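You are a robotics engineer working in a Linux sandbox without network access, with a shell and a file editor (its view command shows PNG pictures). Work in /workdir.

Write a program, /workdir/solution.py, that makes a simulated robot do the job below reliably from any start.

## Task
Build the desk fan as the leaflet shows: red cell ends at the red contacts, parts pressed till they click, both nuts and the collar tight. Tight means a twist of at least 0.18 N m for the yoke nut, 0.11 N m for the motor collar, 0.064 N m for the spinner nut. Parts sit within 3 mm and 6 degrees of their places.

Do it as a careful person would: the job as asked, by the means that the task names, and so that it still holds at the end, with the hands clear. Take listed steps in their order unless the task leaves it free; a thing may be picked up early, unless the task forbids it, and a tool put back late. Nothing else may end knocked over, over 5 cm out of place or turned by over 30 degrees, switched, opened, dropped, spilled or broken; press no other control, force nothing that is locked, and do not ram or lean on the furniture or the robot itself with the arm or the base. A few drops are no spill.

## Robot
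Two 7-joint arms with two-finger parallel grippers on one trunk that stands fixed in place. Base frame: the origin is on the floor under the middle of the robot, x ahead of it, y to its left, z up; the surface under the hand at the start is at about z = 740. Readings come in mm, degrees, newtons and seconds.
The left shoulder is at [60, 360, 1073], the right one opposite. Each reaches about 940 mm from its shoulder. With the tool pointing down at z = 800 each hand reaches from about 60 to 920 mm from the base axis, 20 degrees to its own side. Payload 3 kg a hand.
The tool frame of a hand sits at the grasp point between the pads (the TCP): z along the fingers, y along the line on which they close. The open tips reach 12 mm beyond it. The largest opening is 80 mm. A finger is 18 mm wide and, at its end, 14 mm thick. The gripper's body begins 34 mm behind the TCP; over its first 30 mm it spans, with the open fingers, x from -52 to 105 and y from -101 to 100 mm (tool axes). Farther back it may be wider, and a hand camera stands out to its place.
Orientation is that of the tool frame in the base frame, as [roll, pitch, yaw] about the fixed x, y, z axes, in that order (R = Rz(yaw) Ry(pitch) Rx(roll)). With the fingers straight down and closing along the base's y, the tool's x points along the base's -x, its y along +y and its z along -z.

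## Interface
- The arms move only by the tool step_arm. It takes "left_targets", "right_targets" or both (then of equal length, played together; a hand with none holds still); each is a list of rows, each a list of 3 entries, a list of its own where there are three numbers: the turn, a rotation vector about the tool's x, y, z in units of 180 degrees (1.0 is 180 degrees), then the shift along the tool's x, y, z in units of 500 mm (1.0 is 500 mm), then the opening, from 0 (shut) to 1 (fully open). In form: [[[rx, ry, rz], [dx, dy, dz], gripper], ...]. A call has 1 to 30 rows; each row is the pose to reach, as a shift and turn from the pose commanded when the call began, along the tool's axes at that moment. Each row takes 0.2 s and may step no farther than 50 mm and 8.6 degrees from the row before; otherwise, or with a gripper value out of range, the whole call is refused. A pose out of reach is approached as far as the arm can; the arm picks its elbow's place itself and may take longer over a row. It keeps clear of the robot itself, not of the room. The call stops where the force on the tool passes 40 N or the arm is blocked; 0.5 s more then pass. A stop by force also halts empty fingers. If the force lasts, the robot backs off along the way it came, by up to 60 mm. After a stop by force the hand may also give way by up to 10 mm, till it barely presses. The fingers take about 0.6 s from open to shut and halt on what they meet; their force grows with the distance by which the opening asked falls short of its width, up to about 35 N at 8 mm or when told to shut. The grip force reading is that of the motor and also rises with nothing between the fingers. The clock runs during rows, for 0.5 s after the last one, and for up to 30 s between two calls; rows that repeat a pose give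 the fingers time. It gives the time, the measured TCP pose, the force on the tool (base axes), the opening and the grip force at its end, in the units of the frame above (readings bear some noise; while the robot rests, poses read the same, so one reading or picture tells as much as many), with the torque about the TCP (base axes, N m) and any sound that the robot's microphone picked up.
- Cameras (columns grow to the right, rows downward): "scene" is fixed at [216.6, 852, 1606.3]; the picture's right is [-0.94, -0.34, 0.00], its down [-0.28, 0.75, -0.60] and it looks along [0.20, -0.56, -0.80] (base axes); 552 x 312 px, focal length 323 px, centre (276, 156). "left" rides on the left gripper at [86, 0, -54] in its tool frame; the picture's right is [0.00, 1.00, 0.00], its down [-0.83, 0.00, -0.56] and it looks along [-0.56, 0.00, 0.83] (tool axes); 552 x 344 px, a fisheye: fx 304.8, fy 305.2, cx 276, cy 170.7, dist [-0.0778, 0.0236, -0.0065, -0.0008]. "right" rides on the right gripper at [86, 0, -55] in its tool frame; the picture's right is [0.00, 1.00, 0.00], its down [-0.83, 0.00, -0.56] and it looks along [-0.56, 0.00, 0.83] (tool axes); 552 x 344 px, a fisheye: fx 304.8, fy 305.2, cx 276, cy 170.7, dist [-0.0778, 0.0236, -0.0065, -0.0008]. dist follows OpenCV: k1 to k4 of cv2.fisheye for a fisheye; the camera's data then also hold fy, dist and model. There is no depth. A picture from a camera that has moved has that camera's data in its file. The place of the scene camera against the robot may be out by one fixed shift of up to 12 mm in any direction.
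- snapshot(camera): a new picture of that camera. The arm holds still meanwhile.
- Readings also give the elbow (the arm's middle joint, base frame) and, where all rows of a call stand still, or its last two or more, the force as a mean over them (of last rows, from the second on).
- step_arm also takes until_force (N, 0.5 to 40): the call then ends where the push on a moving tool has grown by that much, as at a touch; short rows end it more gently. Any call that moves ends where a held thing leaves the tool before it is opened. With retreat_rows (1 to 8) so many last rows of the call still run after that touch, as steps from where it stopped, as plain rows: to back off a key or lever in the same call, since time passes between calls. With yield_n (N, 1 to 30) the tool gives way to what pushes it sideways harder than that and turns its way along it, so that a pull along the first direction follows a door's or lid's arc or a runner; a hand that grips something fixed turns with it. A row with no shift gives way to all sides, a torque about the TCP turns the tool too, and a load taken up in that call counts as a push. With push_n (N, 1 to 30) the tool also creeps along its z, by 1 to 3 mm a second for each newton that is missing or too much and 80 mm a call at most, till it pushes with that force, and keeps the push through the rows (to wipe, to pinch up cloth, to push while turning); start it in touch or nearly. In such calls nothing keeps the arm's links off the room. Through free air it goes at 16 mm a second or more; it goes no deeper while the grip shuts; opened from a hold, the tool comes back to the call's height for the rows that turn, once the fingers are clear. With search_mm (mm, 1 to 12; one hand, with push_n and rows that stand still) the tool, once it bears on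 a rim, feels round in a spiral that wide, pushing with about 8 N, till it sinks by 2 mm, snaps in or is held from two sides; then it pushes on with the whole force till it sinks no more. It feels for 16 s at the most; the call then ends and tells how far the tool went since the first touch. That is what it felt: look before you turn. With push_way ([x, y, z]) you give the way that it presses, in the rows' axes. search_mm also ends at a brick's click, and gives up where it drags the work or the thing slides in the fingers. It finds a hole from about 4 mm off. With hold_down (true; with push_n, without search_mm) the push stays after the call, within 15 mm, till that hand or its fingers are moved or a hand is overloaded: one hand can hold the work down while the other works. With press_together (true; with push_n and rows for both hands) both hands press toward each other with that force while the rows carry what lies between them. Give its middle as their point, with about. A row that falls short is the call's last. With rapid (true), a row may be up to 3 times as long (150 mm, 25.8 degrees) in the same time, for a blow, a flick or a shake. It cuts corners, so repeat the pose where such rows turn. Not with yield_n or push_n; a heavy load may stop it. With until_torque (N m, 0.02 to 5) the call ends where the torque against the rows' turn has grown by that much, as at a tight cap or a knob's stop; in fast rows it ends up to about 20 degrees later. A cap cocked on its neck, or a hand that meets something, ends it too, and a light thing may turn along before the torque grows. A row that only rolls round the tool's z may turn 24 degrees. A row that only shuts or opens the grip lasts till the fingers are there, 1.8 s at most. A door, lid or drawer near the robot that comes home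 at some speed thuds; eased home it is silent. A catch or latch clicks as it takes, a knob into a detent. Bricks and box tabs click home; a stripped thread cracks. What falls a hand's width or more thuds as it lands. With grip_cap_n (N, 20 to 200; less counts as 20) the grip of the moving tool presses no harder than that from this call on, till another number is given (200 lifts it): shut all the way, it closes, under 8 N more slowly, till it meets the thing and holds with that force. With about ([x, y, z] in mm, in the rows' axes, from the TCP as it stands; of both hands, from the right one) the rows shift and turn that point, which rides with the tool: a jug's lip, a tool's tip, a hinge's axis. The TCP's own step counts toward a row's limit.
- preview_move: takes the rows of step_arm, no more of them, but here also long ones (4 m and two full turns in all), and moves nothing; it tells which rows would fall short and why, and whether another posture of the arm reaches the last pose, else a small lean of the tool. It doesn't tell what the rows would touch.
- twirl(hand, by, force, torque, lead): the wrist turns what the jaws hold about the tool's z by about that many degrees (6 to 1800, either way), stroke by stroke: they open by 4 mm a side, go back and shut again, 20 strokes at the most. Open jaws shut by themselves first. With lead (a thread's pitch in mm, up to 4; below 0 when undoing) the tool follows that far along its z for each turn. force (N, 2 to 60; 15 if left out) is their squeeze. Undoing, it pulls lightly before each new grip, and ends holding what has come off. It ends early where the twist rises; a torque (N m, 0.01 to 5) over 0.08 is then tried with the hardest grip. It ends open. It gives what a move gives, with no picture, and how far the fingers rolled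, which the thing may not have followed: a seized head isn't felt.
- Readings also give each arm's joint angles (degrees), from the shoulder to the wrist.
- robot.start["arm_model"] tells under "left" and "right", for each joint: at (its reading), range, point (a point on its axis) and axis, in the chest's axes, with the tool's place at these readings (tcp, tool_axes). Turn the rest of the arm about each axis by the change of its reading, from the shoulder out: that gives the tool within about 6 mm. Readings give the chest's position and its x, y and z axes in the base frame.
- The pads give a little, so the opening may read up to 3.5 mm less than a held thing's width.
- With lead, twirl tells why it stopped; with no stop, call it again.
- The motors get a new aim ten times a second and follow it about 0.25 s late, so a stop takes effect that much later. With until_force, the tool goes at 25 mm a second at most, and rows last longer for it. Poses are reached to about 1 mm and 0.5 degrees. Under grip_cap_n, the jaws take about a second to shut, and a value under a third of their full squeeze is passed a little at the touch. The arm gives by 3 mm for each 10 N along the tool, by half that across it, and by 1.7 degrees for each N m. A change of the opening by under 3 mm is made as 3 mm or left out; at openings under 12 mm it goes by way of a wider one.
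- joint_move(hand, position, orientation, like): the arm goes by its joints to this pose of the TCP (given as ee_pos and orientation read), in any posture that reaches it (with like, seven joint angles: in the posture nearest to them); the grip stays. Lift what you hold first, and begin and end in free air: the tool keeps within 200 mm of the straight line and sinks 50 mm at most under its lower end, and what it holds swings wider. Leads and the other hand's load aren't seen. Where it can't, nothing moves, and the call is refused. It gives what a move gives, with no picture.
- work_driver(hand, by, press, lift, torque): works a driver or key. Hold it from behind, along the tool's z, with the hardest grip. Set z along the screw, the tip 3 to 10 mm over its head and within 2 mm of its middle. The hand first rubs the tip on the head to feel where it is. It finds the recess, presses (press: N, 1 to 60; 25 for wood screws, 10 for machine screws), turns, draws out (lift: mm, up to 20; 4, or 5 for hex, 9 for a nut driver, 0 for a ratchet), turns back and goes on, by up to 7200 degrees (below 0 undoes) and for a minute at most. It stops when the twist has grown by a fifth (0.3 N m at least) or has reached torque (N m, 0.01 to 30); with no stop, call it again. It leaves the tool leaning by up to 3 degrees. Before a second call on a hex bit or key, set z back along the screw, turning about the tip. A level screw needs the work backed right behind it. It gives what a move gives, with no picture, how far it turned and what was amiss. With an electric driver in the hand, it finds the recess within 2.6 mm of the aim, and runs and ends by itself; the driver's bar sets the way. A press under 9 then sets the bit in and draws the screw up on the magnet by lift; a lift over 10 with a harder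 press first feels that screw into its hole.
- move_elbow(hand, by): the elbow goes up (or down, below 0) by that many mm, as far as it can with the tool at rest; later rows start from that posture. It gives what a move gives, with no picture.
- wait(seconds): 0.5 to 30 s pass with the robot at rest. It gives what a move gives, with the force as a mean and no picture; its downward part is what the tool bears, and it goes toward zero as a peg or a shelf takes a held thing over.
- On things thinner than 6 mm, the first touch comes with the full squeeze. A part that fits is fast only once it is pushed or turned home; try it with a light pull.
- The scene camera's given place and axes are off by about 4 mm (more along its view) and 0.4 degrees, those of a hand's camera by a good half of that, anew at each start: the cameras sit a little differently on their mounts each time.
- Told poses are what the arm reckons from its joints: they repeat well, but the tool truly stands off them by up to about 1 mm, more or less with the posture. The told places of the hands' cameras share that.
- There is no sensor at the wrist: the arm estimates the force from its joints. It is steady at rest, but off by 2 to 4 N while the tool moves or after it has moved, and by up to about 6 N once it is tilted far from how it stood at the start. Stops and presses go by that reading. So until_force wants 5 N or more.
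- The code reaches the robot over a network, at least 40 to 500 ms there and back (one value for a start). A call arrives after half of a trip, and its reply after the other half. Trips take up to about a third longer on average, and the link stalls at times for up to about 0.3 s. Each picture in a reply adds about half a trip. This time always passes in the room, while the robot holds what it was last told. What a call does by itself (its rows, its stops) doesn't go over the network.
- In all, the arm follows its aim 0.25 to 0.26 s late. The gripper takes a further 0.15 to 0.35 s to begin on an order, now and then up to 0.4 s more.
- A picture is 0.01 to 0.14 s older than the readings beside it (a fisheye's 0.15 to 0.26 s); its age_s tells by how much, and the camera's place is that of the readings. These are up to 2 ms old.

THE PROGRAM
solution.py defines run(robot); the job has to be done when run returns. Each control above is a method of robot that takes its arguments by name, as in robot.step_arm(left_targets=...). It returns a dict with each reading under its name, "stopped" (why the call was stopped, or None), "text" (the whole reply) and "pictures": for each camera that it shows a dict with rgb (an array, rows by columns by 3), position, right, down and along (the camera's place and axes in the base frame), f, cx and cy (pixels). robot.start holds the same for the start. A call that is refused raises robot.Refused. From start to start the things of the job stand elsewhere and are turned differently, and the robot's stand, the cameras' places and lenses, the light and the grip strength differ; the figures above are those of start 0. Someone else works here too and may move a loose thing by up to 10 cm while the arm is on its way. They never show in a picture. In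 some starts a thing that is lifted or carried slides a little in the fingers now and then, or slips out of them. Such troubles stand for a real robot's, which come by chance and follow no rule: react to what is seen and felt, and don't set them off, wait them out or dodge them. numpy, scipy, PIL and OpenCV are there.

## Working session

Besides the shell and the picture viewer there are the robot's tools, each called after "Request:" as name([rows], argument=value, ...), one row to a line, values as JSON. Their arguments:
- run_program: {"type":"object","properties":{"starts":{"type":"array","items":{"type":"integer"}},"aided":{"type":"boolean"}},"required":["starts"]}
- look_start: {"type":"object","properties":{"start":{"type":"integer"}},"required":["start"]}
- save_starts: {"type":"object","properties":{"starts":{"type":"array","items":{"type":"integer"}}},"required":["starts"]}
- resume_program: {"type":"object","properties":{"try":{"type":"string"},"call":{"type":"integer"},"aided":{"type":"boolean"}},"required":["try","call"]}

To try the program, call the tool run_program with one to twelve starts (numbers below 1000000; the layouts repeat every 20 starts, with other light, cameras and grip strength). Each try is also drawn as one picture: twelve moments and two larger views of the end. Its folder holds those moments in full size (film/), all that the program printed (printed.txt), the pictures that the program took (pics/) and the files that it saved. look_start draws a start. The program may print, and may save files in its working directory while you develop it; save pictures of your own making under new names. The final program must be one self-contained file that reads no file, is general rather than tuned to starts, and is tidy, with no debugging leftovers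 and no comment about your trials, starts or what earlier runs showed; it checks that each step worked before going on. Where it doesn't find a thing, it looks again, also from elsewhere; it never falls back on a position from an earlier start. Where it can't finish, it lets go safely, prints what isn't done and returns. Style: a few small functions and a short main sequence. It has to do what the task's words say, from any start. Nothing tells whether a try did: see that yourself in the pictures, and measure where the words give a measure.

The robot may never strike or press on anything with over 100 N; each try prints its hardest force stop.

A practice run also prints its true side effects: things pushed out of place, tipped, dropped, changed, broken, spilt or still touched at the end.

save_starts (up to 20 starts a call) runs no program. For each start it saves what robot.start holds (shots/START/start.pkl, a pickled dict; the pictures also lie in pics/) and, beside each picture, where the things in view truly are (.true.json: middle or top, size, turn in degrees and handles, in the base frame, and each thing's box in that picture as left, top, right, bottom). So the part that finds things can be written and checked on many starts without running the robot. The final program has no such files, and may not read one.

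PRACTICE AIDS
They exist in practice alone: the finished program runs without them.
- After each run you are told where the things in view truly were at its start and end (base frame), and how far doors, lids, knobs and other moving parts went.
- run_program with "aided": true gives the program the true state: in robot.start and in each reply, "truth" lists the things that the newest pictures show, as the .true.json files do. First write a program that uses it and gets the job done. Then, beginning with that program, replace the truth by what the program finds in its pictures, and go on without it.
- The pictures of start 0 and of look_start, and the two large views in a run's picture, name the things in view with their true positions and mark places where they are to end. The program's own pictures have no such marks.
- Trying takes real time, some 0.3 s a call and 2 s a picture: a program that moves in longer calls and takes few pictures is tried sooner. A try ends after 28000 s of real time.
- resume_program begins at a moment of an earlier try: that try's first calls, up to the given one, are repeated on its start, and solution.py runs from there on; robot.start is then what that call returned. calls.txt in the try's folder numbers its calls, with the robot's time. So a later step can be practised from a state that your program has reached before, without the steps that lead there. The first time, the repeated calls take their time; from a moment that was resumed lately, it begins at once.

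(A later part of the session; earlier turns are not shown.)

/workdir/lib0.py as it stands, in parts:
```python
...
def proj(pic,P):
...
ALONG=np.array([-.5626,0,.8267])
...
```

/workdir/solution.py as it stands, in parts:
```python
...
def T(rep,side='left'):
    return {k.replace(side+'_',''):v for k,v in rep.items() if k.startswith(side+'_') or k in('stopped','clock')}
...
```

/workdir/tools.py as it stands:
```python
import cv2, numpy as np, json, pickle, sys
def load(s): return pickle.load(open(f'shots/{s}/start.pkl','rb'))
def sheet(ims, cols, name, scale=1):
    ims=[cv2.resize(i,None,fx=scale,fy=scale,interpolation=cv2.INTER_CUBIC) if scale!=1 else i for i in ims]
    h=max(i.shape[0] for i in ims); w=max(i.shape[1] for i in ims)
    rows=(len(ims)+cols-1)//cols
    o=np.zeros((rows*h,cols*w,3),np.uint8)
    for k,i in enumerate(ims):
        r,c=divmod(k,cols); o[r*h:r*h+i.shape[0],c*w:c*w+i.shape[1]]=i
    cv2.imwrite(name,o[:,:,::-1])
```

```bash
cd /workdir; mkdir -p src
cat > src/a_geom.py <<'E'
import numpy as np
import cv2
from scipy import ndimage
from scipy.spatial.transform import Rotation

TABLE = 740.0
UP = np.array([0.0, 0.0, 1.0])


class Trouble(Exception):
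    """A step did not work as it should."""


# ---------------------------------------------------------------- poses (4 x 4, mm and degrees)

def shift(x=0.0, y=0.0, z=0.0):
    pose = np.eye(4)
    pose[:3, 3] = x, y, z
    return pose


def turn(x=0.0, y=0.0, z=0.0):
    """The turn about the given rotation vector."""
    pose = np.eye(4)
    pose[:3, :3] = cv2.Rodrigues(np.radians([float(x), float(y), float(z)]))[0]
    return pose


def inv(pose):
    back = np.eye(4)
    back[:3, :3] = pose[:3, :3].T
    back[:3, 3] = -pose[:3, :3].T @ pose[:3, 3]
    return back


def apply(pose, points):
    return np.asarray(points, float) @ pose[:3, :3].T + pose[:3, 3]


def rotvec(pose):
    return Rotation.from_matrix(pose[:3, :3]).as_rotvec(degrees=True)


def heading(pose):
    return np.degrees(np.arctan2(pose[1, 0], pose[0, 0]))


def lean(pose):
    """How far the z axis of a pose is from upright."""
    return np.degrees(np.arccos(np.clip(pose[2, 2], -1, 1)))


def wrap(angle, period=360.0):
    return (angle + period / 2) % period - period / 2


def raised(pose, by):
    return shift(z=by) @ pose


def apart(a, b):
    return float(np.linalg.norm(a[:3, 3] - b[:3, 3]))


DOWN = np.diag([-1.0, 1.0, -1.0, 1.0])


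def swing_and_twist(tool):
    """Splits a tool pose into its tilt from straight down and its yaw."""
    axis = np.cross(-UP, tool[:3, 2])
    size = np.linalg.norm(axis)
    swing = axis / max(size, 1e-9) * np.degrees(np.arctan2(size, -tool[2, 2]))
    return swing, heading(turn(*-swing) @ tool @ DOWN)


def between(start, goal, long_way=False, step=45.0, angle=8.0):
    """Tool poses on the straight way to the goal, the yaw going round the short or the long way."""
    (swing0, yaw0), (swing1, yaw1) = swing_and_twist(start), swing_and_twist(goal)
    twist = wrap(yaw1 - yaw0)
    if long_way:
        twist -= np.copysign(360.0, twist)
    tilt = np.linalg.norm(swing1 - swing0)
    total = np.hypot(twist, tilt) + 0.4 * min(abs(twist), tilt)
    count = int(np.ceil(max(apart(start, goal) / step, total / angle, 1)))
    return [shift(*(start[:3, 3] * (1 - s) + goal[:3, 3] * s)) @ turn(*(swing0 * (1 - s) + swing1 * s))
            @ turn(z=yaw0 + twist * s) @ DOWN for s in np.arange(1, count + 1) / count]

E
cat > src/b_kin.py <<'E'

# ---------------------------------------------------------------- the arms

class Chain:
    """The joints of one arm, to know beforehand what it can reach."""

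    def __init__(self, model, chest):
        self.at, self.range = np.array(model["at"]), np.array(model["range"])
        self.points = np.array(model["point"]) + chest
        self.axes = np.array(model["axis"]) / np.linalg.norm(model["axis"], axis=1, keepdims=True)
        self.cross = np.array([np.cross(np.eye(3), axis) for axis in self.axes])
        self.tool = shift(*(np.array(model["tcp"]) + chest))
        self.tool[:3, :3] = Rotation.from_matrix(np.array(model["tool_axes"]).T).as_matrix()
        self.shoulder = self.points[0]
        self.sense = np.sign(self.axes[0, 2])

    def forward(self, joints):
        """The tool's pose, and a point on each joint's axis with that axis."""
        angles = np.radians(joints - self.at)[:, None, None]
        turns = np.eye(3) + np.sin(angles) * self.cross + (1 - np.cos(angles)) * self.cross @ self.cross
        pose, points, axes = np.eye(4), np.empty((7, 3)), np.empty((7, 3))
        for k, (rotation, point) in enumerate(zip(turns, self.points)):
            points[k], axes[k] = pose[:3, :3] @ point + pose[:3, 3], pose[:3, :3] @ self.axes[k]
            pose[:3, :3] = pose[:3, :3] @ rotation
            pose[:3, 3] = points[k] - pose[:3, :3] @ point
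        return pose @ self.tool, points, axes

    def solve(self, goal, joints, rounds=25):
        """The posture near the given one that reaches the goal well inside the joints' limits, or None."""
        for _ in range(rounds):
            pose, points, axes = self.forward(joints)
            miss = np.r_[(goal[:3, 3] - pose[:3, 3]) / 300, cv2.Rodrigues(goal[:3, :3] @ pose[:3, :3].T)[0].ravel()]
            if np.abs(miss).max() < 3e-3:
                return joints
            jacobian = np.vstack([np.cross(axes, pose[:3, 3] - points).T / 300, axes.T])
            change = jacobian.T @ np.linalg.solve(jacobian @ jacobian.T + 1e-3 * np.eye(6), miss)
            joints = joints + np.degrees(change) * min(1, 0.5 / np.abs(change).max())
            joints = np.clip(joints, self.range[:, 0] + 2, self.range[:, 1] - 2)
        return None

    def track(self, poses, joints):
        for pose in poses:
            joints = None if joints is None else self.solve(pose, joints, 8)
        return joints

    def bearing(self, pose):
        offset = pose[:2, 3] - self.shoulder[:2]
        return np.degrees(np.arctan2(offset[1], offset[0]))

    def posture(self, goal):
        """The elbow-up posture for a tool pose, or None."""
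        bearing = self.bearing(goal)
        roll = wrap(self.sense * (bearing - swing_and_twist(goal)[1]) - self.range[6].mean()) + self.range[6].mean()
        far = np.clip((np.linalg.norm(goal[:2, 3] - self.shoulder[:2]) - 400) / 400, -0.5, 1)
        return self.solve(goal, np.array([self.sense * bearing, 10 + 45 * far, 0, 145 - 85 * far, 0, 30 + 40 * far, roll]))

    def slack(self, joints):
        """How many degrees a posture keeps from the nearest limit, a stretched elbow being one."""
        if joints is None:
            return -1.0
        return min((joints - self.range[:, 0]).min(), (self.range[:, 1] - joints).min(), (joints[3] - 40) / 2)

E
cat > src/c_hand.py <<'E'

class Hand:
    """One arm with its gripper and camera. All goals are tool poses in the base frame."""

    def __init__(self, robot, side):
        self.robot, self.side = robot, side
        self.chain = Chain(robot.start["arm_model"][side], np.array(robot.start["chest position"]))
        self.mount_error = np.eye(4)
        self.read(robot.start)
        self.opening = 80.0 if self.width > 78 else 0.0

    def read(self, reply):
        self.reply = reply
        value = lambda name: np.array(reply[f"{self.side}_{name}"], float)
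        self.pose = shift(*value("ee_pos"))
        self.pose[:3, :3] = Rotation.from_euler("xyz", value("orientation"), degrees=True).as_matrix()
        self.joints, self.width = value("joint angles"), float(value("gripper_width"))
        self.force, self.torque = value("ft_force"), value("torque")
        return reply

    def play(self, poses, opening=None, **options):
        """Runs through the poses, one a row, and tells whether it came to their end."""
        self.opening = self.opening if opening is None else float(np.clip(opening, 0, 80))
        start = self.pose
        for first in range(0, len(poses), 30):
            steps = [inv(start) @ pose for pose in poses[first:first + 30]]
            rows = [[(rotvec(s) / 180).tolist(), (s[:3, 3] / 500).tolist(), self.opening / 80] for s in steps]
            if self.read(self.robot.step_arm(**{f"{self.side}_targets": rows}, **options))["stopped"]:
                return False
            start = start @ steps[-1]
        return True

    def route(self, goals):
        """Poses along straight legs through the goals, with the yaw going the way the wrist can."""
        poses, joints = [self.pose], self.joints
        for goal in goals:
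            for long_way in (False, True):
                leg = between(poses[-1], goal, long_way)
                reached = self.chain.track(leg[1::2] + [goal], joints)
                if reached is not None:
                    break
            else:
                return None
            poses, joints = poses + leg, reached
        return poses[1:]

    def travel(self, goal, height=900.0, opening=None):
        """Goes up to a free height, across, and down to the goal."""
        height = max(height, goal[2, 3])
        start = raised(self.pose, max(0, height - self.pose[2, 3]))
        over = raised(goal, height - goal[2, 3])
        poses = self.route([start, over, goal])
        if poses is None:
            raise Trouble("no way")
        if not self.play(poses + [goal] * 2, opening):
            raise Trouble(self.reply["stopped"])

    def snap(self):
        picture = self.read(self.robot.snapshot(camera=self.side))["pictures"][self.side]
        picture.update(side=self.side, tool=self.pose, width=self.width, joints=self.joints)
        return picture

E
cat > mk.sh <<'E'
#!/bin/bash
cd /workdir; cat src/[a-y]_*.py "$@" > solution.py; python3 -m py_compile solution.py
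E
chmod +x mk.sh
cat > t1.py <<'E'
import pickle
CAM=np.array([86,0,-54.5]);ALONG=np.array([-.5626,0,.8267])
def run(robot):
    L,R=Hand(robot,'left'),Hand(robot,'right')
    np.set_printoptions(precision=2,suppress=True,linewidth=200)
    R.travel(shift(400,-400,1050)@DOWN)
    for g in [shift(500,200,950)@DOWN,shift(600,100,900)@turn(z=-70)@DOWN,shift(450,250,900)@turn(z=40)@DOWN]:
        L.travel(g)
        for dz in (0,-30,-5):
            g=raised(g,dz)
            o=[]
            for k in range(4):
                L.play([g]);o.append(str(np.r_[L.pose[:3,3]-g[:3,3],np.linalg.norm(rotvec(inv(g)@L.pose))]))
            print(*o)
    pics={}
    def view(A,k,Tg,yaw,t,d):
        G=turn(z=yaw+A.chain.bearing(shift(*Tg)))@turn(y=t)@DOWN
        G=shift(*(Tg-G[:3,:3]@(ALONG*d+CAM)))@G
        q=A.chain.posture(G)
        if A.chain.slack(q)<6: print('skip',k,yaw,t);return
        try: A.travel(G,900 if k!='yoke' else 930)
        except Trouble as e: print(k,yaw,t,e);return
        pics.setdefault(k,[]).append(A.snap())
        if yaw==-150: print(k,A.joints,q)
    items=dict(foot=(504,164,755,170),weight=(302,548,750,140),yoke=(458,582,790,220),cells=(323,220,750,150),cover=(301,405,760,170),drum=(499,368,780,200),
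      rotor=(347,-25,752,160),board=(266,-133,750,130),nut=(376,-171,749,140),cap=(441,-301,747,140),motor=(655,-118,756,140),collar=(450,-135,750,140),guard=(506,-5,752,170),badge=(555,-165,745,140))
    A=L
    for k,(x,y,z,d) in items.items():
        if k=='rotor': L.travel(shift(400,450,1050)@DOWN); A=R
        sg=1 if A is L else -1
        V=[(0,30,d),(80,10,d),(0,-8,d+25),(-80,10,d),(-150,0,d+25)]
        if k in('foot','guard'): V=[(0,30,d),(0,0,d+10),(45,5,d),(90,15,d+40),(90,-10,d+30),(0,15,d+100),(-45,0,d+10),(-90,10,d),(-90,-12,d+30),(-135,5,d+10),(-180,10,d+20)]
        for yaw,t,dd in V: view(A,k,np.array([x,y,z],float),yaw*sg,t,dd)
    pickle.dump(pics,open('parts.pkl','wb'))
    R.travel(shift(480,-200,900)@turn(z=90)@turn(y=-45)@DOWN)
    for yaw in (0,-90,-180):
        L.travel(shift(480,90,920)@turn(z=yaw)@DOWN);p=R.snap();p['L']=L.pose;pics.setdefault('hand',[]).append(p)
    pickle.dump(pics,open('parts.pkl','wb'))
    L.travel(shift(450,300,1000)@DOWN)
    c=L.reply['clock'];G=shift(500,400,1000)@turn(z=-120)@DOWN;q=L.chain.posture(G)
    r=L.read(robot.joint_move(hand='left',position=list(G[:3,3]),orientation=list(Rotation.from_matrix(G[:3,:3]).as_euler('xyz',degrees=True)),like=list(q)))
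    print(r['clock']-c,q,L.joints,L.pose[:3,3],r['stopped'])
E
./mk.sh t1.py; python3 - <<'E'
from solution import *
import pickle,time
np.set_printoptions(precision=1,suppress=True,linewidth=200)
st=pickle.load(open('shots/3/start.pkl','rb'))
class Rb: start=st
for s in('left','right'):
    h=Hand(Rb,s);t=time.time()
    for yaw in (0,90,-90,170,-170): print(s,yaw,h.chain.posture(shift(500,0,800)@turn(z=yaw)@DOWN))
    print(time.time()-t)
E
```

```text
left 0 [ 39.3  29.5  -0.  122.5  -0.   28.   39.3]
left 90 None
left -90 [ 39.3  29.5  -0.  122.6  -0.   28.  -50.7]
left 170 [  39.3   29.5   -0.   122.6   -0.    28.  -150.7]
left -170 [  39.3   29.5   -0.   122.6   -0.    28.  -130.7]
0.006011247634887695
right 0 [ 39.3  29.5  -0.  122.5   0.   28.   39.3]
right 90 [ 39.3  29.5   0.  122.5  -0.   28.  -50.7]
right -90 None
right 170 [  39.3   29.5    0.   122.5   -0.    28.  -130.7]
right -170 [  39.3   29.5    0.   122.5   -0.    28.  -150.7]
0.005227804183959961
```

Request:
run_program(starts=[3])

```text
start 3: the program crashed; ended at 47 s after 42 calls; force stops 0; side effects: none; picture: runs/008_start3/film.png
truly, at the start (base frame, mm): desk fan foot middle [504.0, 164.0, 769.0], turned 8.0 degrees; steel weight middle [302.0, 548.0, 750.0], turned -128.0 degrees; teal yoke middle [458.0, 582.0, 789.0], turned 154.0 degrees; teal rotor middle [347.0, -25.0, 752.0], turned -89.0 degrees; green cell middle [316.0, 241.0, 754.0], turned -69.0 degrees; green cell middle [331.0, 200.0, 754.0], turned -69.0 degrees; control board middle [266.0, -133.0, 746.0], turned -60.0 degrees; foot cover middle [301.0, 405.0, 755.0], turned 1.0 degrees; teal button middle [330.0, 134.0, 745.0], turned 76.0 degrees; speed knob middle [290.0, -224.0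, 746.0], turned -161.0 degrees; yoke nut middle [376.0, -171.0, 749.0], turned -21.0 degrees; fan drum middle [499.0, 368.0, 774.0], turned -71.0 degrees; pivot cap middle [441.0, -301.0, 747.0], turned 33.0 degrees; pivot cap middle [505.0, -119.0, 747.0], turned -121.0 degrees; fan motor middle [655.0, -118.0, 756.0], turned -43.0 degrees; motor collar middle [450.0, -135.0, 750.0], turned -90.0 degrees
truly, at the end (base frame, mm): desk fan foot middle [504.0, 164.0, 769.0], turned 8.0 degrees; steel weight middle [302.0, 548.0, 750.0], turned -128.0 degrees; teal yoke middle [458.0, 582.0, 789.0], turned 154.0 degrees; teal rotor middle [347.0, -25.0, 752.0], turned -89.0 degrees; green cell middle [316.0, 241.0, 754.0], turned -69.0 degrees; green cell middle [331.0, 200.0, 754.0], turned -69.0 degrees; control board middle [266.0, -133.0, 746.0], turned -60.0 degrees; foot cover middle [301.0, 405.0, 755.0], turned 1.0 degrees; teal button middle [330.0, 134.0, 745.0], turned 76.0 degrees; speed knob middle [290.0, -224.0, 746.0], turned -161.0 degrees; yoke nut middle [376.0, -171.0, 749.0], turned -21.0 degrees; fan drum middle [499.0, 368.0, 774.0], turned -71.0 degrees; pivot cap middle [441.0, -301.0, 747.0], turned 33.0 degrees; pivot cap middle [505.0, -119.0, 747.0], turned -121.0 degrees; fan motor middle [655.0, -118.0, 756.0], turned -43.0 degrees; motor collar middle [450.0, -135.0, 750.0], turned -90.0 degrees
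[-0.4  0.  -0.1  0.1] [0.8 0.7 0.1 0. ] [-0.2  0.  -0.2  0.1] [ 0.  -0.9  0.7  0.4]
[-0.3  0.1  0.2  0. ] [-0.4  0.2 -0.1  0. ] [0.8 0.  0.  0. ] [0.  0.1 0.  0.1]
[ 0.   0.3 -0.5  0.1] [0.1 0.3 0.6 0. ] [-0.3 -0.7  0.   0.1] [-0.3 -0.6  0.   0. ]
[-0.3 -0.3  0.5  0.3] [-0.2  -0.4  -0.6   0.25] [0.2  1.1  0.7  0.51] [-0.2 -0.5 -0.4  0.3]
[ 0.3  -0.2  -0.5   0.55] [ 0.3  -0.3   0.5   0.44] [-0.2   0.9  -0.1   0.24] [ 0.3  0.1 -0.1  0.5]
[-0.3  -0.3   0.4   0.54] [-0.1  -0.4   0.4   0.24] [ 0.   -0.2  -0.7   0.24] [-0.3 -0.3  0.4  0.5]
[ 0.   -0.4  -0.1   0.41] [0.6  1.3  0.4  0.49] [-0.4  -0.8  -0.7   0.47] [ 0.6  -0.7   0.7   0.47]
[-1.1   1.    0.1   0.54] [ 0.9   0.4  -0.1   0.33] [-0.4   0.   -0.4   0.44] [-0.3  -0.1  -0.4   0.41]
[-0.1 -0.6  0.5  0.6] [0.8  0.7  0.   0.37] [-0.4  -0.3   0.2   0.37] [-0.4  -0.1   0.1   0.46]
Traceback (most recent call last):
  File "solution.py", line 244, in run
    for yaw,t,dd in V: view(A,k,np.array([x,y,z],float),yaw*sg,t,dd)
                       ~~~~^^^^^^^^^^^^^^^^^^^^^^^^^^^^^^^^^^^^^^^^^
  File "solution.py", line 234, in view
    pics.setdefault(k,[]).append(A.snap())
                                 ~~~~~~^^
  File "solution.py", line 208, in snap
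    picture = self.read(self.robot.snapshot(camera=self.side))["pictures"][self.side]
              ~~~~~~~~~^^^^^^^^^^^^^^^^^^^^^^^^^^^^^^^^^^^^^^^
  File "solution.py", line 164, in read
    self.pose = shift(*value("ee_pos"))
                       ~~~~~^^^^^^^^^^
  File "solution.py", line 163, in <lambda>
    value = lambda name: np.array(reply[f"{self.side}_{name}"], float)
                                  ~~~~~^^^^^^^^^^^^^^^^^^^^^^^
KeyError: 'left_ee_pos'
```

```bash
cd /workdir; cat $(ls -d runs/*|tail -1)/printed.txt | cut -c1-220 | head -14
```

```text
[-0.4  0.  -0.1  0.1] [0.8 0.7 0.1 0. ] [-0.2  0.  -0.2  0.1] [ 0.  -0.9  0.7  0.4]
[-0.3  0.1  0.2  0. ] [-0.4  0.2 -0.1  0. ] [0.8 0.  0.  0. ] [0.  0.1 0.  0.1]
[ 0.   0.3 -0.5  0.1] [0.1 0.3 0.6 0. ] [-0.3 -0.7  0.   0.1] [-0.3 -0.6  0.   0. ]
[-0.3 -0.3  0.5  0.3] [-0.2  -0.4  -0.6   0.25] [0.2  1.1  0.7  0.51] [-0.2 -0.5 -0.4  0.3]
[ 0.3  -0.2  -0.5   0.55] [ 0.3  -0.3   0.5   0.44] [-0.2   0.9  -0.1   0.24] [ 0.3  0.1 -0.1  0.5]
[-0.3  -0.3   0.4   0.54] [-0.1  -0.4   0.4   0.24] [ 0.   -0.2  -0.7   0.24] [-0.3 -0.3  0.4  0.5]
[ 0.   -0.4  -0.1   0.41] [0.6  1.3  0.4  0.49] [-0.4  -0.8  -0.7   0.47] [ 0.6  -0.7   0.7   0.47]
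[-1.1   1.    0.1   0.54] [ 0.9   0.4  -0.1   0.33] [-0.4   0.   -0.4   0.44] [-0.3  -0.1  -0.4   0.41]
[-0.1 -0.6  0.5  0.6] [0.8  0.7  0.   0.37] [-0.4  -0.3   0.2   0.37] [-0.4  -0.1   0.1   0.46]
Traceback (most recent call last):
```

```bash
cd /workdir; python3 - <<'E'
s=open('src/c_hand.py').read()
s=s.replace('''        picture = self.read(self.robot.snapshot(camera=self.side))["pictures"][self.side]''','''        picture = self.robot.snapshot(camera=self.side)["pictures"][self.side]''')
s=s.replace('''        self.opening = 80.0 if''','''        self.aim = self.pose
        self.opening = 80.0 if''')
s=s.replace('''        start = self.pose
        for first''','''        for first''').replace('inv(start) @ pose for','inv(self.aim) @ pose for').replace('''                return False
            start = start @ steps[-1]''','''                self.aim = self.pose
                return False
            self.aim = self.aim @ steps[-1]''').replace('poses, joints = [self.pose]','poses, joints = [self.aim]').replace('raised(self.pose, max(0, height - self.pose[2, 3]))','raised(self.aim, max(0, height - self.aim[2, 3]))')
open('src/c_hand.py','w').write(s)
s=open('t1.py').read()
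s=s.replace('''            for k in range(4):
                L.play([g]);''','''            for k in range(4):
                L.play(between(L.aim,g,step=10) if k==0 else [g]*(1 if dz else 3));''')
open('t1.py','w').write(s)
E
./mk.sh t1.py
```

```text
(no output)
```

Request:
run_program(starts=[3])

```text
start 3: the program ran to its end; ended at 331 s after 165 calls; force stops 1, the hardest at 40 N; side effects: none; picture: runs/009_start3/film.png
truly, at the start (base frame, mm): desk fan foot middle [504.0, 164.0, 769.0], turned 8.0 degrees; steel weight middle [302.0, 548.0, 750.0], turned -128.0 degrees; teal yoke middle [458.0, 582.0, 789.0], turned 154.0 degrees; teal rotor middle [347.0, -25.0, 752.0], turned -89.0 degrees; green cell middle [316.0, 241.0, 754.0], turned -69.0 degrees; green cell middle [331.0, 200.0, 754.0], turned -69.0 degrees; control board middle [266.0, -133.0, 746.0], turned -60.0 degrees; foot cover middle [301.0, 405.0, 755.0], turned 1.0 degrees; teal button middle [330.0, 134.0, 745.0], turned 76.0 degrees; speed knob middle [290.0, -224.0, 746.0], turned -161.0 degrees; yoke nut middle [376.0, -171.0, 749.0], turned -21.0 degrees; fan drum middle [499.0, 368.0, 774.0], turned -71.0 degrees; pivot cap middle [441.0, -301.0, 747.0], turned 33.0 degrees; pivot cap middle [505.0, -119.0, 747.0], turned -121.0 degrees; fan motor middle [655.0, -118.0, 756.0], turned -43.0 degrees; motor collar middle [450.0, -135.0, 750.0], turned -90.0 degrees
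truly, at the end (base frame, mm): desk fan foot middle [504.0, 164.0, 769.0], turned 8.0 degrees; steel weight middle [302.0, 548.0, 750.0], turned -128.0 degrees; teal yoke middle [458.0, 582.0, 789.0], turned 154.0 degrees; teal rotor middle [347.0, -25.0, 752.0], turned -89.0 degrees; green cell middle [316.0, 241.0, 754.0], turned -69.0 degrees; green cell middle [331.0, 200.0, 754.0], turned -69.0 degrees; control board middle [266.0, -133.0, 746.0], turned -60.0 degrees; foot cover middle [301.0, 405.0, 755.0], turned 1.0 degrees; teal button middle [330.0, 134.0, 745.0], turned 76.0 degrees; speed knob middle [290.0, -224.0, 746.0], turned -161.0 degrees; yoke nut middle [376.0, -171.0, 749.0], turned -21.0 degrees; fan drum middle [499.0, 368.0, 774.0], turned -71.0 degrees; pivot cap middle [441.0, -301.0, 747.0], turned 33.0 degrees; pivot cap middle [505.0, -119.0, 747.0], turned -121.0 degrees; fan motor middle [655.0, -118.0, 756.0], turned -43.0 degrees; motor collar middle [450.0, -135.0, 750.0], turned -90.0 degrees
[-0.4  0.  -0.1  0.1] [-0.4  0.  -0.1  0.1] [-0.4  0.  -0.1  0.1] [-0.4  0.  -0.1  0.1]
[-1.2  0.   0.3  0. ] [-1.2  0.   0.3  0. ] [-1.2  0.   0.3  0. ] [-1.2  0.   0.3  0. ]
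[-0.9  0.   0.1  0.1] [-0.9 -0.1  0.3  0. ] [-0.9 -0.1  0.3  0. ] [-0.9 -0.1  0.2  0. ]
[-0.6  0.3 -0.3  0.3] [-0.6  0.3 -0.3  0.3] [-0.6  0.3 -0.3  0.3] [-0.6  0.3 -0.3  0.3]
[-0.7 -0.4 -0.1  0.3] [-0.7 -0.2  0.   0.3] [-0.7 -0.2  0.   0.3] [-0.7 -0.2  0.   0.3]
[-0.5 -0.3 -0.1  0.3] [-0.5 -0.3  0.2  0.3] [-0.5 -0.3  0.2  0.3] [-0.5 -0.3  0.2  0.3]
[-0.4  0.   0.3  0.3] [-0.4  0.   0.4  0.3] [-0.4  0.   0.3  0.3] [-0.4  0.   0.3  0.3]
[0.   0.   0.3  0.14] [-0.2   0.    0.4   0.14] [-0.2   0.    0.4   0.14] [-0.2   0.    0.3   0.14]
[-0.5  -0.2   0.2   0.14] [-0.4  -0.2   0.4   0.14] [-0.4  -0.2   0.4   0.14] [-0.4  -0.2   0.4   0.14]
weight 0 30 stopped in row 8 (left hand): the force on the tool passed its limit at 40 N (the readings are from after the stop); the commanded pose is now the measured one
skip weight 0 -8
skip weight -150 0
yoke [ -17.8    4.   -14.3  135.7    1.6   40.8 -154.2] [ -32.13    3.34    0.    136.13   -0.01   40.52 -152.96]
skip cells 80 10
skip cells 0 -8
skip cells -80 10
skip cells -150 0
skip cover 80 10
skip cover 0 -8
skip cover -80 10
skip cover -150 0
drum [  -2.8    3.    -0.8  141.9    0.5   35.3 -153. ] [  -3.51    2.72    0.    142.02   -0.01   35.25 -152.45]
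skip board 0 -8
skip board 150 0
skip nut 0 -8
skip motor 0 30
motor -80 10 no way
motor 0 -8 no way
motor 80 10 no way
collar 0 30 no way
guard 0 30 no way
guard 0 0 no way
guard -45 5 no way
guard -90 15 no way
guard -90 -10 no way
guard 0 15 no way
guard 90 10 no way
badge 0 30 no way
4.7999999999999545 [  -5.2   -12.65    0.    144.08   -0.     48.57 -125.2 ] [  -4.6  -12.6   -0.6  144.1   -0.2   48.6 -125. ] [499.7 400.  999.6] None
```

```bash
cd /workdir; cat $(ls -d runs/*|tail -1)/printed.txt | cut -c1-220 | head -12
```

```text
[-0.4  0.  -0.1  0.1] [-0.4  0.  -0.1  0.1] [-0.4  0.  -0.1  0.1] [-0.4  0.  -0.1  0.1]
[-1.2  0.   0.3  0. ] [-1.2  0.   0.3  0. ] [-1.2  0.   0.3  0. ] [-1.2  0.   0.3  0. ]
[-0.9  0.   0.1  0.1] [-0.9 -0.1  0.3  0. ] [-0.9 -0.1  0.3  0. ] [-0.9 -0.1  0.2  0. ]
[-0.6  0.3 -0.3  0.3] [-0.6  0.3 -0.3  0.3] [-0.6  0.3 -0.3  0.3] [-0.6  0.3 -0.3  0.3]
[-0.7 -0.4 -0.1  0.3] [-0.7 -0.2  0.   0.3] [-0.7 -0.2  0.   0.3] [-0.7 -0.2  0.   0.3]
[-0.5 -0.3 -0.1  0.3] [-0.5 -0.3  0.2  0.3] [-0.5 -0.3  0.2  0.3] [-0.5 -0.3  0.2  0.3]
[-0.4  0.   0.3  0.3] [-0.4  0.   0.4  0.3] [-0.4  0.   0.3  0.3] [-0.4  0.   0.3  0.3]
[0.   0.   0.3  0.14] [-0.2   0.    0.4   0.14] [-0.2   0.    0.4   0.14] [-0.2   0.    0.3   0.14]
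[-0.5  -0.2   0.2   0.14] [-0.4  -0.2   0.4   0.14] [-0.4  -0.2   0.4   0.14] [-0.4  -0.2   0.4   0.14]
weight 0 30 stopped in row 8 (left hand): the force on the tool passed its limit at 40 N (the readings are from after the stop); the commanded pose is now the measured one
skip weight 0 -8
skip weight -150 0
```

```bash
cd /workdir; cp runs/009_start3/parts.pkl parts3.pkl; python3 - <<'E'
from tools import *
from lib0 import *
from solution import *
pics=pickle.load(open('parts3.pkl','rb'))
print({k:len(v) for k,v in pics.items()})
ims=[]
for p in pics['hand']:
    im=cv2.resize(p['rgb'],None,fx=2,fy=2,interpolation=cv2.INTER_CUBIC)
    L=p['L']
    for z in (0,-34,-64,-100):
        for x in (-52,-31,0,31,86,105):
            u=proj(p,apply(L,[x,0,z]))*2+.5; cv2.circle(im,tuple(int(a) for a in u),2,(255,0,0),-1)
        for y in (-100,-40,40,100):
            u=proj(p,apply(L,[0,y,z]))*2+.5; cv2.circle(im,tuple(int(a) for a in u),2,(255,255,0),-1)
    ims.append(im[150:620,200:900][::-1,::-1])
sheet(ims,2,'v/a.png')
E
```

```text
{'foot': 11, 'weight': 2, 'yoke': 5, 'cells': 1, 'cover': 1, 'drum': 5, 'rotor': 5, 'board': 3, 'nut': 4, 'cap': 5, 'motor': 1, 'collar': 4, 'guard': 4, 'badge': 4, 'hand': 3}
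```

View /workdir/v/a.png

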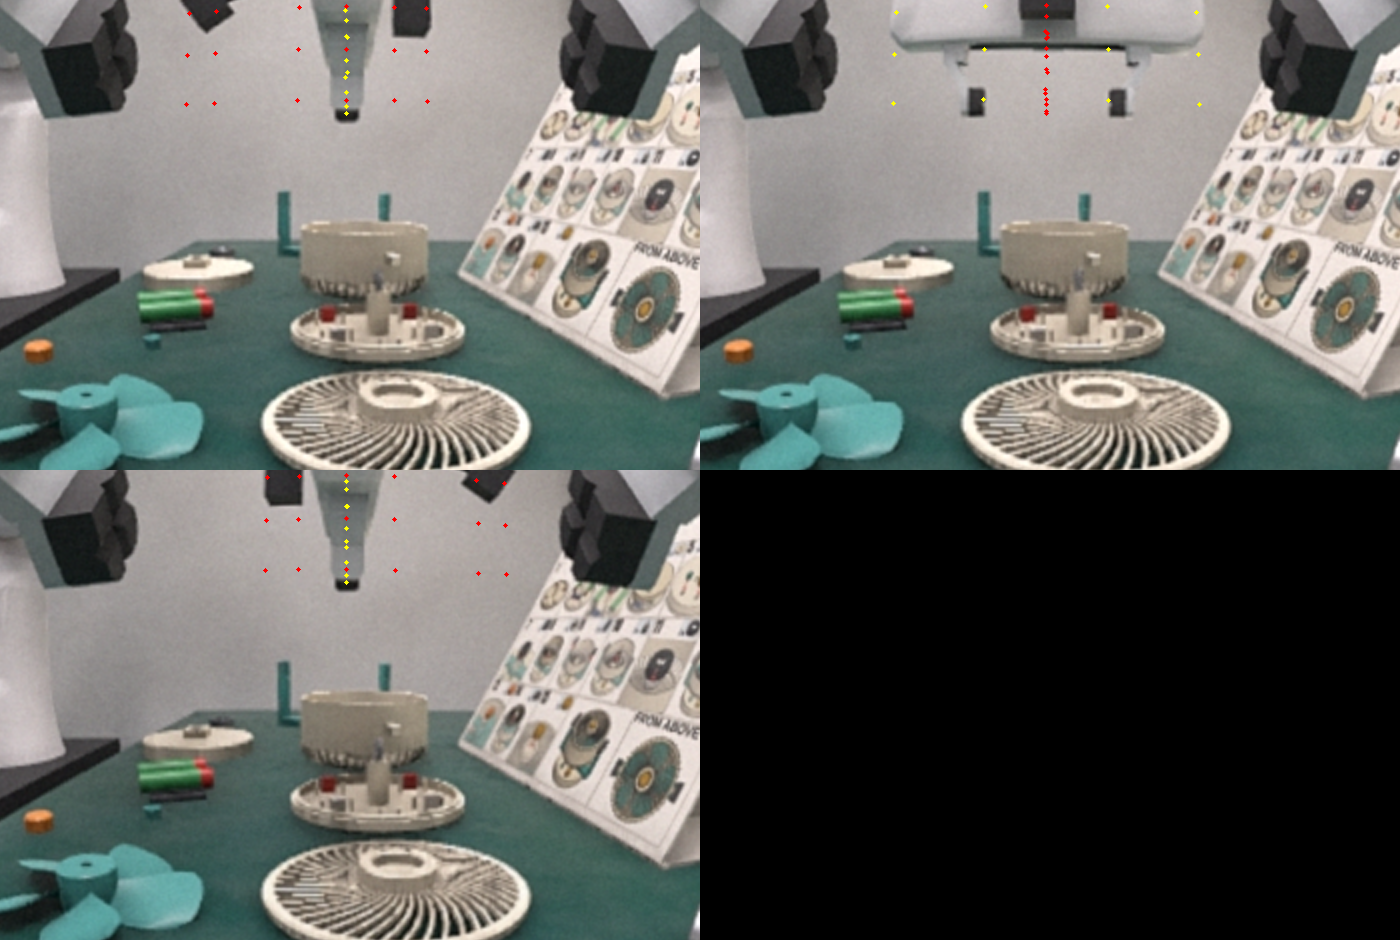

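```bash
cd /workdir
cat > src/d_see.py <<'E'

# ---------------------------------------------------------------- pictures and shapes

class View:
    """A picture of a hand's fisheye camera."""

    def __init__(self, picture, mount_error):
        self.rgb = picture["rgb"].astype(np.float32)
        self.smooth = cv2.GaussianBlur(self.rgb, (0, 0), 0.7)
        self.told = shift(*picture["position"])
        self.told[:3, :3] = Rotation.from_matrix(np.array([picture[k] for k in ("right", "down", "along")]).T).as_matrix()
        self.pose = self.told @ mount_error
        self.focal, self.centre = np.array([picture["f"], picture["fy"]]), np.array([picture["cx"], picture["cy"]]) - 0.5
        self.dist = picture["dist"]
        self.tool, self.width = picture["tool"], picture["width"]

    @property
    def eye(self):
        return self.pose[:3, 3]

    def project(self, points):
        local = (points - self.eye) @ self.pose[:3, :3]
        off_axis = np.hypot(local[..., 0], local[..., 1]) + 1e-9
        angle = np.minimum(np.arctan2(off_axis, local[..., 2]), 1.3)
        bent = angle * np.polyval([*self.dist[::-1], 1], angle ** 2)
        return self.centre + self.focal * local[..., :2] * (bent / off_axis)[..., None]

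    def sees(self, points, margin=4):
        """Which points lie in the picture and not behind the fingers."""
        u, v = np.moveaxis(self.project(points), -1, 0)
        inside = (np.abs(u - 275.5) < 276 - margin) & (np.abs(v - 171.5) < 172 - margin) & (np.hypot(u - 276, v - 171) < 305)
        local, eye = apply(inv(self.tool), points), apply(inv(self.tool), self.eye)
        for solid in fingers(self.width):
            inside &= ~solid.hides(local, eye)
        return inside

    def colours(self, pixels):
        flat = pixels.reshape(-1, 2).astype(np.float32)
        grid = np.pad(flat, ((0, -len(flat) % 1000), (0, 0))).reshape(-1, 1000, 2)
        found = cv2.remap(self.smooth, grid, None, cv2.INTER_LINEAR, borderMode=cv2.BORDER_REPLICATE)
        return found.reshape(-1, 3)[:len(flat)].reshape(*pixels.shape[:-1], 3)


def slab(start, way, low, high):
    """Where along rays a coordinate enters and leaves an interval."""
    way = np.where(np.abs(way) < 1e-9, 1e-9, way)
    a, b = (low - start) / way, (high - start) / way
    return np.minimum(a, b), np.maximum(a, b)


class Round:
    """A cylinder or tube along z. Its edges to look for: t(op), b(ottom), s(ides), i(nner top)."""

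    def __init__(self, radius, bottom, top, edges="tbs", bore=0.0, at=(0.0, 0.0)):
        self.radius, self.bottom, self.top, self.edges, self.bore = radius, bottom, top, edges, bore
        self.at = np.array([*at, 0.0])

    def outline(self, eye):
        lines = []
        for mark, radius, z in (("t", self.radius, self.top), ("b", self.radius, self.bottom), ("i", self.bore, self.top)):
            if mark in self.edges:
                a = np.linspace(0, 2 * np.pi, int(np.clip(radius * 4, 12, 140)), endpoint=False)
                ring = np.c_[np.cos(a), np.sin(a), 0 * a]
                lines.append((self.at + radius * ring + z * UP, np.cross(UP, ring)))
        if "s" in self.edges:
            x, y, _ = eye - self.at
            z = np.linspace(self.bottom, self.top, int((self.top - self.bottom) / 1.5) + 3)[1:-1, None]
            for side in (-1, 1) if np.hypot(x, y) > self.radius else ():
                a = np.arctan2(y, x) + side * np.arccos(self.radius / np.hypot(x, y))
                lines.append((self.at + self.radius * np.array([np.cos(a), np.sin(a), 0]) + z * UP, UP + 0 * z))
        return lines

    def hides(self, points, eye):
        start, way = points - self.at, eye - points

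        def within(radius):
            a, b = (way[..., :2] ** 2).sum(-1) + 1e-9, (start[..., :2] * way[..., :2]).sum(-1)
            half = np.sqrt(np.maximum(b * b - a * ((start[..., :2] ** 2).sum(-1) - radius ** 2), 0))
            return (-b - half) / a, (-b + half) / a

        (enter, leave), (near, far) = slab(start[..., 2], way[..., 2], self.bottom + 0.1, self.top - 0.1), within(self.radius - 0.1)
        enter, leave = np.maximum(np.maximum(enter, near), 0), np.minimum(np.minimum(leave, far), 1)
        near, far = within(self.bore + 0.1 if self.bore else 0)
        return (enter < leave) & ~((near <= enter) & (leave <= far))

    def bounds(self):
        return self.at + [-self.radius, -self.radius, self.bottom], self.at + [self.radius, self.radius, self.top]


class Block:
    """A box. Its edges to look for: those along x, y and z; with t, those of the top alone."""

    def __init__(self, x, y, z, edges="xyz"):
        self.low, self.high = np.sort([x, y, z]).T.astype(float)
        self.edges = edges

    def outline(self, eye):
        lines = []
        for axis in (k for k in range(3) if "xyz"[k] in self.edges):
            count = int(np.clip((self.high - self.low)[axis] / 1.5, 1, 30)) + 2
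            for corner in range(4):
                points = np.tile(np.where(np.roll([0, corner & 1, corner >> 1], axis), self.high, self.low), (count - 2, 1))
                points[:, axis] = np.linspace(self.low[axis], self.high[axis], count)[1:-1]
                if "t" not in self.edges or axis == 2 or points[0, 2] == self.high[2]:
                    lines.append((points, np.eye(3)[axis] + 0 * points))
        return lines

    def hides(self, points, eye):
        enter, leave = slab(points, eye - points, self.low + 0.1, self.high - 0.1)
        return np.maximum(enter.max(-1), 0) < np.minimum(leave.min(-1), 1)

    def bounds(self):
        return self.low, self.high


def fingers(width):
    """What the fingers hide from the camera, in the tool frame."""
    inner = width / 2
    return [Block(x, side * np.array(y), z) for side in (-1, 1) for x, y, z in (
        ((-10, 10), (inner - 0.5, inner + 16), (-12, 13)), ((-12, 12), (inner + 3, inner + 30), (-40, -9)))]


def visible_edges(shape, pose, view, others=()):
    """Points on a shape's edges that the view shows, and their directions, in the shape's frame."""
    eye = apply(inv(pose), view.eye)
    points, tangents = (np.vstack(column) for column in zip(*[line for solid in shape for line in solid.outline(eye)]))
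    seen = view.sees(apply(pose, points))
    for solids, place in ((shape, pose), *others):
        local, eye = apply(inv(place) @ pose, points), apply(inv(place), view.eye)
        for solid in solids:
            seen &= ~solid.hides(local, eye)
    return points[seen], tangents[seen]


def across(view, points, tangents):
    """The pixels of edge points, and the unit steps along and across their edges."""
    pixels = view.project(points)
    along = view.project(points + 0.1 * tangents) - pixels
    along /= np.linalg.norm(along, axis=-1, keepdims=True) + 1e-9
    return pixels, along, along[..., ::-1] * [1, -1]


def find_edges(view, points, tangents, reach):
    """For each edge point, how many pixels aside the picture has an edge, and how clear that one is."""
    pixels, along, normal = across(view, points, tangents)
    steps = np.arange(-reach - 1.5, reach + 1.6, 0.5)
    profile = sum(view.colours((pixels + k * along)[:, None] + steps[:, None] * normal[:, None]) for k in (-1, 0, 1)) / 3
    slope = np.linalg.norm(profile[:, 4:] - profile[:, :-4], axis=2) / 2
    peaks = np.where((slope[:, 1:-1] >= slope[:, :-2]) & (slope[:, 1:-1] > slope[:, 2:]), slope[:, 1:-1], 0)
    best = np.argmax(np.sqrt(peaks) * np.exp(-0.5 * (steps[3:-3] / reach) ** 2), axis=1)
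    left, top, right = (slope[np.arange(len(best)), best + k] for k in range(3))
    offset = steps[best + 3] + 0.25 * (left - right) / np.minimum(left - 2 * top + right, -1e-6)
    clear = np.clip((peaks.max(1) > 0) * (top - 1.5) / 8, 0, 1)
    return np.clip(offset, -reach - 1, reach + 1), clear, normal


def fit(shape, pose, views, freedom, others=(), reaches=(6, 4, 3, 2, 2), mount_freedom=0.0):
    """Moves a shape onto the edges in the views. freedom: how far it may be off along and about x, y, z.

    With mount_freedom, the camera's place on the hand is found as well. Returns the pose and the share of
    its edges that are there."""
    spread = np.maximum(np.r_[freedom, np.broadcast_to(mount_freedom, 6)], 1e-3)
    total, share = np.zeros(12), 0.0
    for reach in reaches:
        rows, offsets, weights = [], [], []
        for view in views:
            points, tangents = visible_edges(shape, pose, view, others)
            if len(points):
                points = apply(pose, points)
                offset, clear, normal = find_edges(view, points, tangents @ pose[:3, :3].T, reach)
                pull = np.stack([((view.project(points + e) - view.project(points - e)) * normal).sum(1) for e in np.eye(3) / 2], 1)
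                axes = view.pose[:3, :3]
                rows.append(np.c_[pull, np.radians(np.cross(points - pose[:3, 3], pull)),
                                  -pull @ axes, -np.radians(np.cross(points - view.eye, pull)) @ axes])
                offsets.append(offset)
                weights.append(clear)
        if not rows:
            return pose, 0.0
        rows, offsets, weights = np.vstack(rows), np.concatenate(offsets), np.concatenate(weights)
        step = np.zeros(12)
        for scale in (reach, reach / 2, reach / 4, reach / 4):
            trust = weights / (1 + ((offsets - rows @ step) / scale) ** 2) ** 2
            step = np.linalg.solve(rows.T @ (rows * trust[:, None]) + np.diag(spread ** -2.0),
                                   rows.T @ (trust * offsets) - total / spread ** 2)
        total += step
        share = np.mean((np.abs(offsets - rows @ step) < 1.0) * np.minimum(1, 3 * weights))
        pose = shift(*(pose[:3, 3] + step[:3])) @ turn(*step[3:6]) @ shift(*-pose[:3, 3]) @ pose
        for view in views if np.any(mount_freedom) else ():
            view.pose = view.pose @ shift(*step[6:9]) @ turn(*step[9:])
    return pose, share

E
cat > dev.py <<'E'
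import pickle,glob,sys
src=''.join(open(f).read() for f in sorted(glob.glob('/workdir/src/[a-y]_*.py')))
exec(src)
from tools import sheet,load
np.set_printoptions(precision=2,suppress=True,linewidth=200)
def overlay(view,items,centre,size,out=480,others=()):
    """crop of about size mm around centre with outlines"""
    c=view.project(np.array(centre,float));h=size/2*305/np.linalg.norm(view.eye-centre);s=out/(2*h)
    M=np.array([[s,0,out/2-s*c[0]],[0,s,out/2-s*c[1]]])
    im=cv2.warpAffine(view.rgb,M,(out,out),flags=cv2.INTER_CUBIC).clip(0,255).astype(np.uint8)
    for k,(shape,pose) in enumerate(items):
        P,_=visible_edges(shape,pose,view,[it for j,it in enumerate(items) if j!=k]+list(others))
        for u in (view.project(apply(pose,P))*s+M[:,2]):
            cv2.circle(im,(int(round(u[0])),int(round(u[1]))),1,[(255,0,255),(255,255,0),(0,255,255)][k%3],-1)
    return im
def ortho(view,pose,z,half,px=4,grid=10):
    g=np.arange(-half,half,1/px);X,Y=np.meshgrid(g,-g)
    m=view.project(apply(pose,np.dstack([X,Y,z+0*X]))).astype(np.float32)
    im=cv2.remap(view.rgb,m,None,cv2.INTER_CUBIC).clip(0,255).astype(np.uint8)
    if grid:
      for a in np.arange(-(half//grid)*grid,half,grid):
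        for b in np.arange(-(half//grid)*grid,half,grid):
            cv2.circle(im,(int((a+half)*px),int((b+half)*px)),2 if a==0 or b==0 else 1,(255,0,255),-1)
    return im
def fitdims(make,d0,pose,views,free=(5,5,2,0,0,5),mount=0,reaches=(5,4,3,2,2,2,2),sig=3,others=()):
    """fits the numbers of a shape, with its pose and the mount"""
    d=np.array(d0,float);n=len(d);spread=np.maximum(np.r_[free,np.broadcast_to(mount,6),np.broadcast_to(sig,n)],1e-3);tot=np.zeros(12+n)
    def allpts(d,eye):
        L=[l for s in make(*d) for l in s.outline(eye)];return L
    for reach in reaches:
        R,O,W=[],[],[]
        for v in views:
            eye=apply(inv(pose),v.eye);L=allpts(d,eye);P=np.vstack([l[0] for l in L]);T=np.vstack([l[1] for l in L])
            seen=v.sees(apply(pose,P))
            for s in make(*d): seen&=~s.hides(P,eye)
            for sh,pl in others:
                for s in sh: seen&=~s.hides(apply(inv(pl)@pose,P),apply(inv(pl),v.eye))
            D=[]
            for k in range(n):
                for e in (1e-4,-1e-4):
                    Q=np.vstack([l[0] for l in allpts(d+e*np.eye(n)[k],eye)])
                    if Q.shape==P.shape: break
                D.append((((Q-P)/e)@pose[:3,:3].T)[seen] if Q.shape==P.shape else 0*P[seen])
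            P=apply(pose,P[seen]);o,c,nm=find_edges(v,P,T[seen]@pose[:3,:3].T,reach)
            pull=np.stack([((v.project(P+e)-v.project(P-e))*nm).sum(1) for e in np.eye(3)/2],1);ax=v.pose[:3,:3]
            R.append(np.c_[pull,np.radians(np.cross(P-pose[:3,3],pull)),-pull@ax,-np.radians(np.cross(P-v.eye,pull))@ax,np.array([(pull*a).sum(1) for a in D]).T.reshape(len(P),n)]);O.append(o);W.append(c)
        per=[len(o) for o in O];R,O,W=np.vstack(R),np.concatenate(O),np.concatenate(W);st=np.zeros(12+n)
        for sc in (reach,reach/2,reach/4,reach/4):
            t=W/(1+((O-R@st)/sc)**2)**2;st=np.linalg.solve(R.T@(R*t[:,None])+np.diag(spread**-2.),R.T@(t*O)-tot/spread**2)
        tot+=st;d+=st[12:];pose=shift(*(pose[:3,3]+st[:3]))@turn(*st[3:6])@shift(*-pose[:3,3])@pose
        if np.any(mount):
            for v in views: v.pose=v.pose@shift(*st[6:9])@turn(*st[9:12])
    e=abs(O-R@st)
    print('dims',d,'pose',pose[:3,3],round(heading(pose),2),'med',round(np.median(e[W>.5]),3),'share',round(np.mean((e<1)*np.minimum(1,3*W)),2),'mount',tot[6:12] if np.any(mount) else '')
    return d,pose
E
python3 - <<'E'
from dev import *
pics=pickle.load(open('parts3.pkl','rb'))
V=[View(p,np.eye(4)) for p in pics['foot']]
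P=shift(504,164,740)@turn(z=8)
mk=lambda r,h,pr,ph,sr:[Round(r,0,h,'t'),Round(pr,3,ph,'s'),Round(sr,ph,58,'ts')]
d,P=fitdims(mk,[68,7,9.5,42,4],P,V,free=(5,5,0,0,0,0),mount=[3,3,3,.4,.4,.4],reaches=(8,8,6,4,3,2,2,2))
sheet([overlay(v,[(mk(*d),P)],P[:3,3]+[0,0,15],150,600) for v in (V[0],V[4],V[8])]+[ortho(V[0],P,z,75) for z in (3,9,16)],3,'v/a.png')
E
```

```text
dims [69.27 12.03  8.9  42.    3.89] pose [503.59 164.48 740.  ] 8.0 med 0.268 share 0.89 mount [-0.75 -0.23 -1.56  0.21  0.06  0.28]
```

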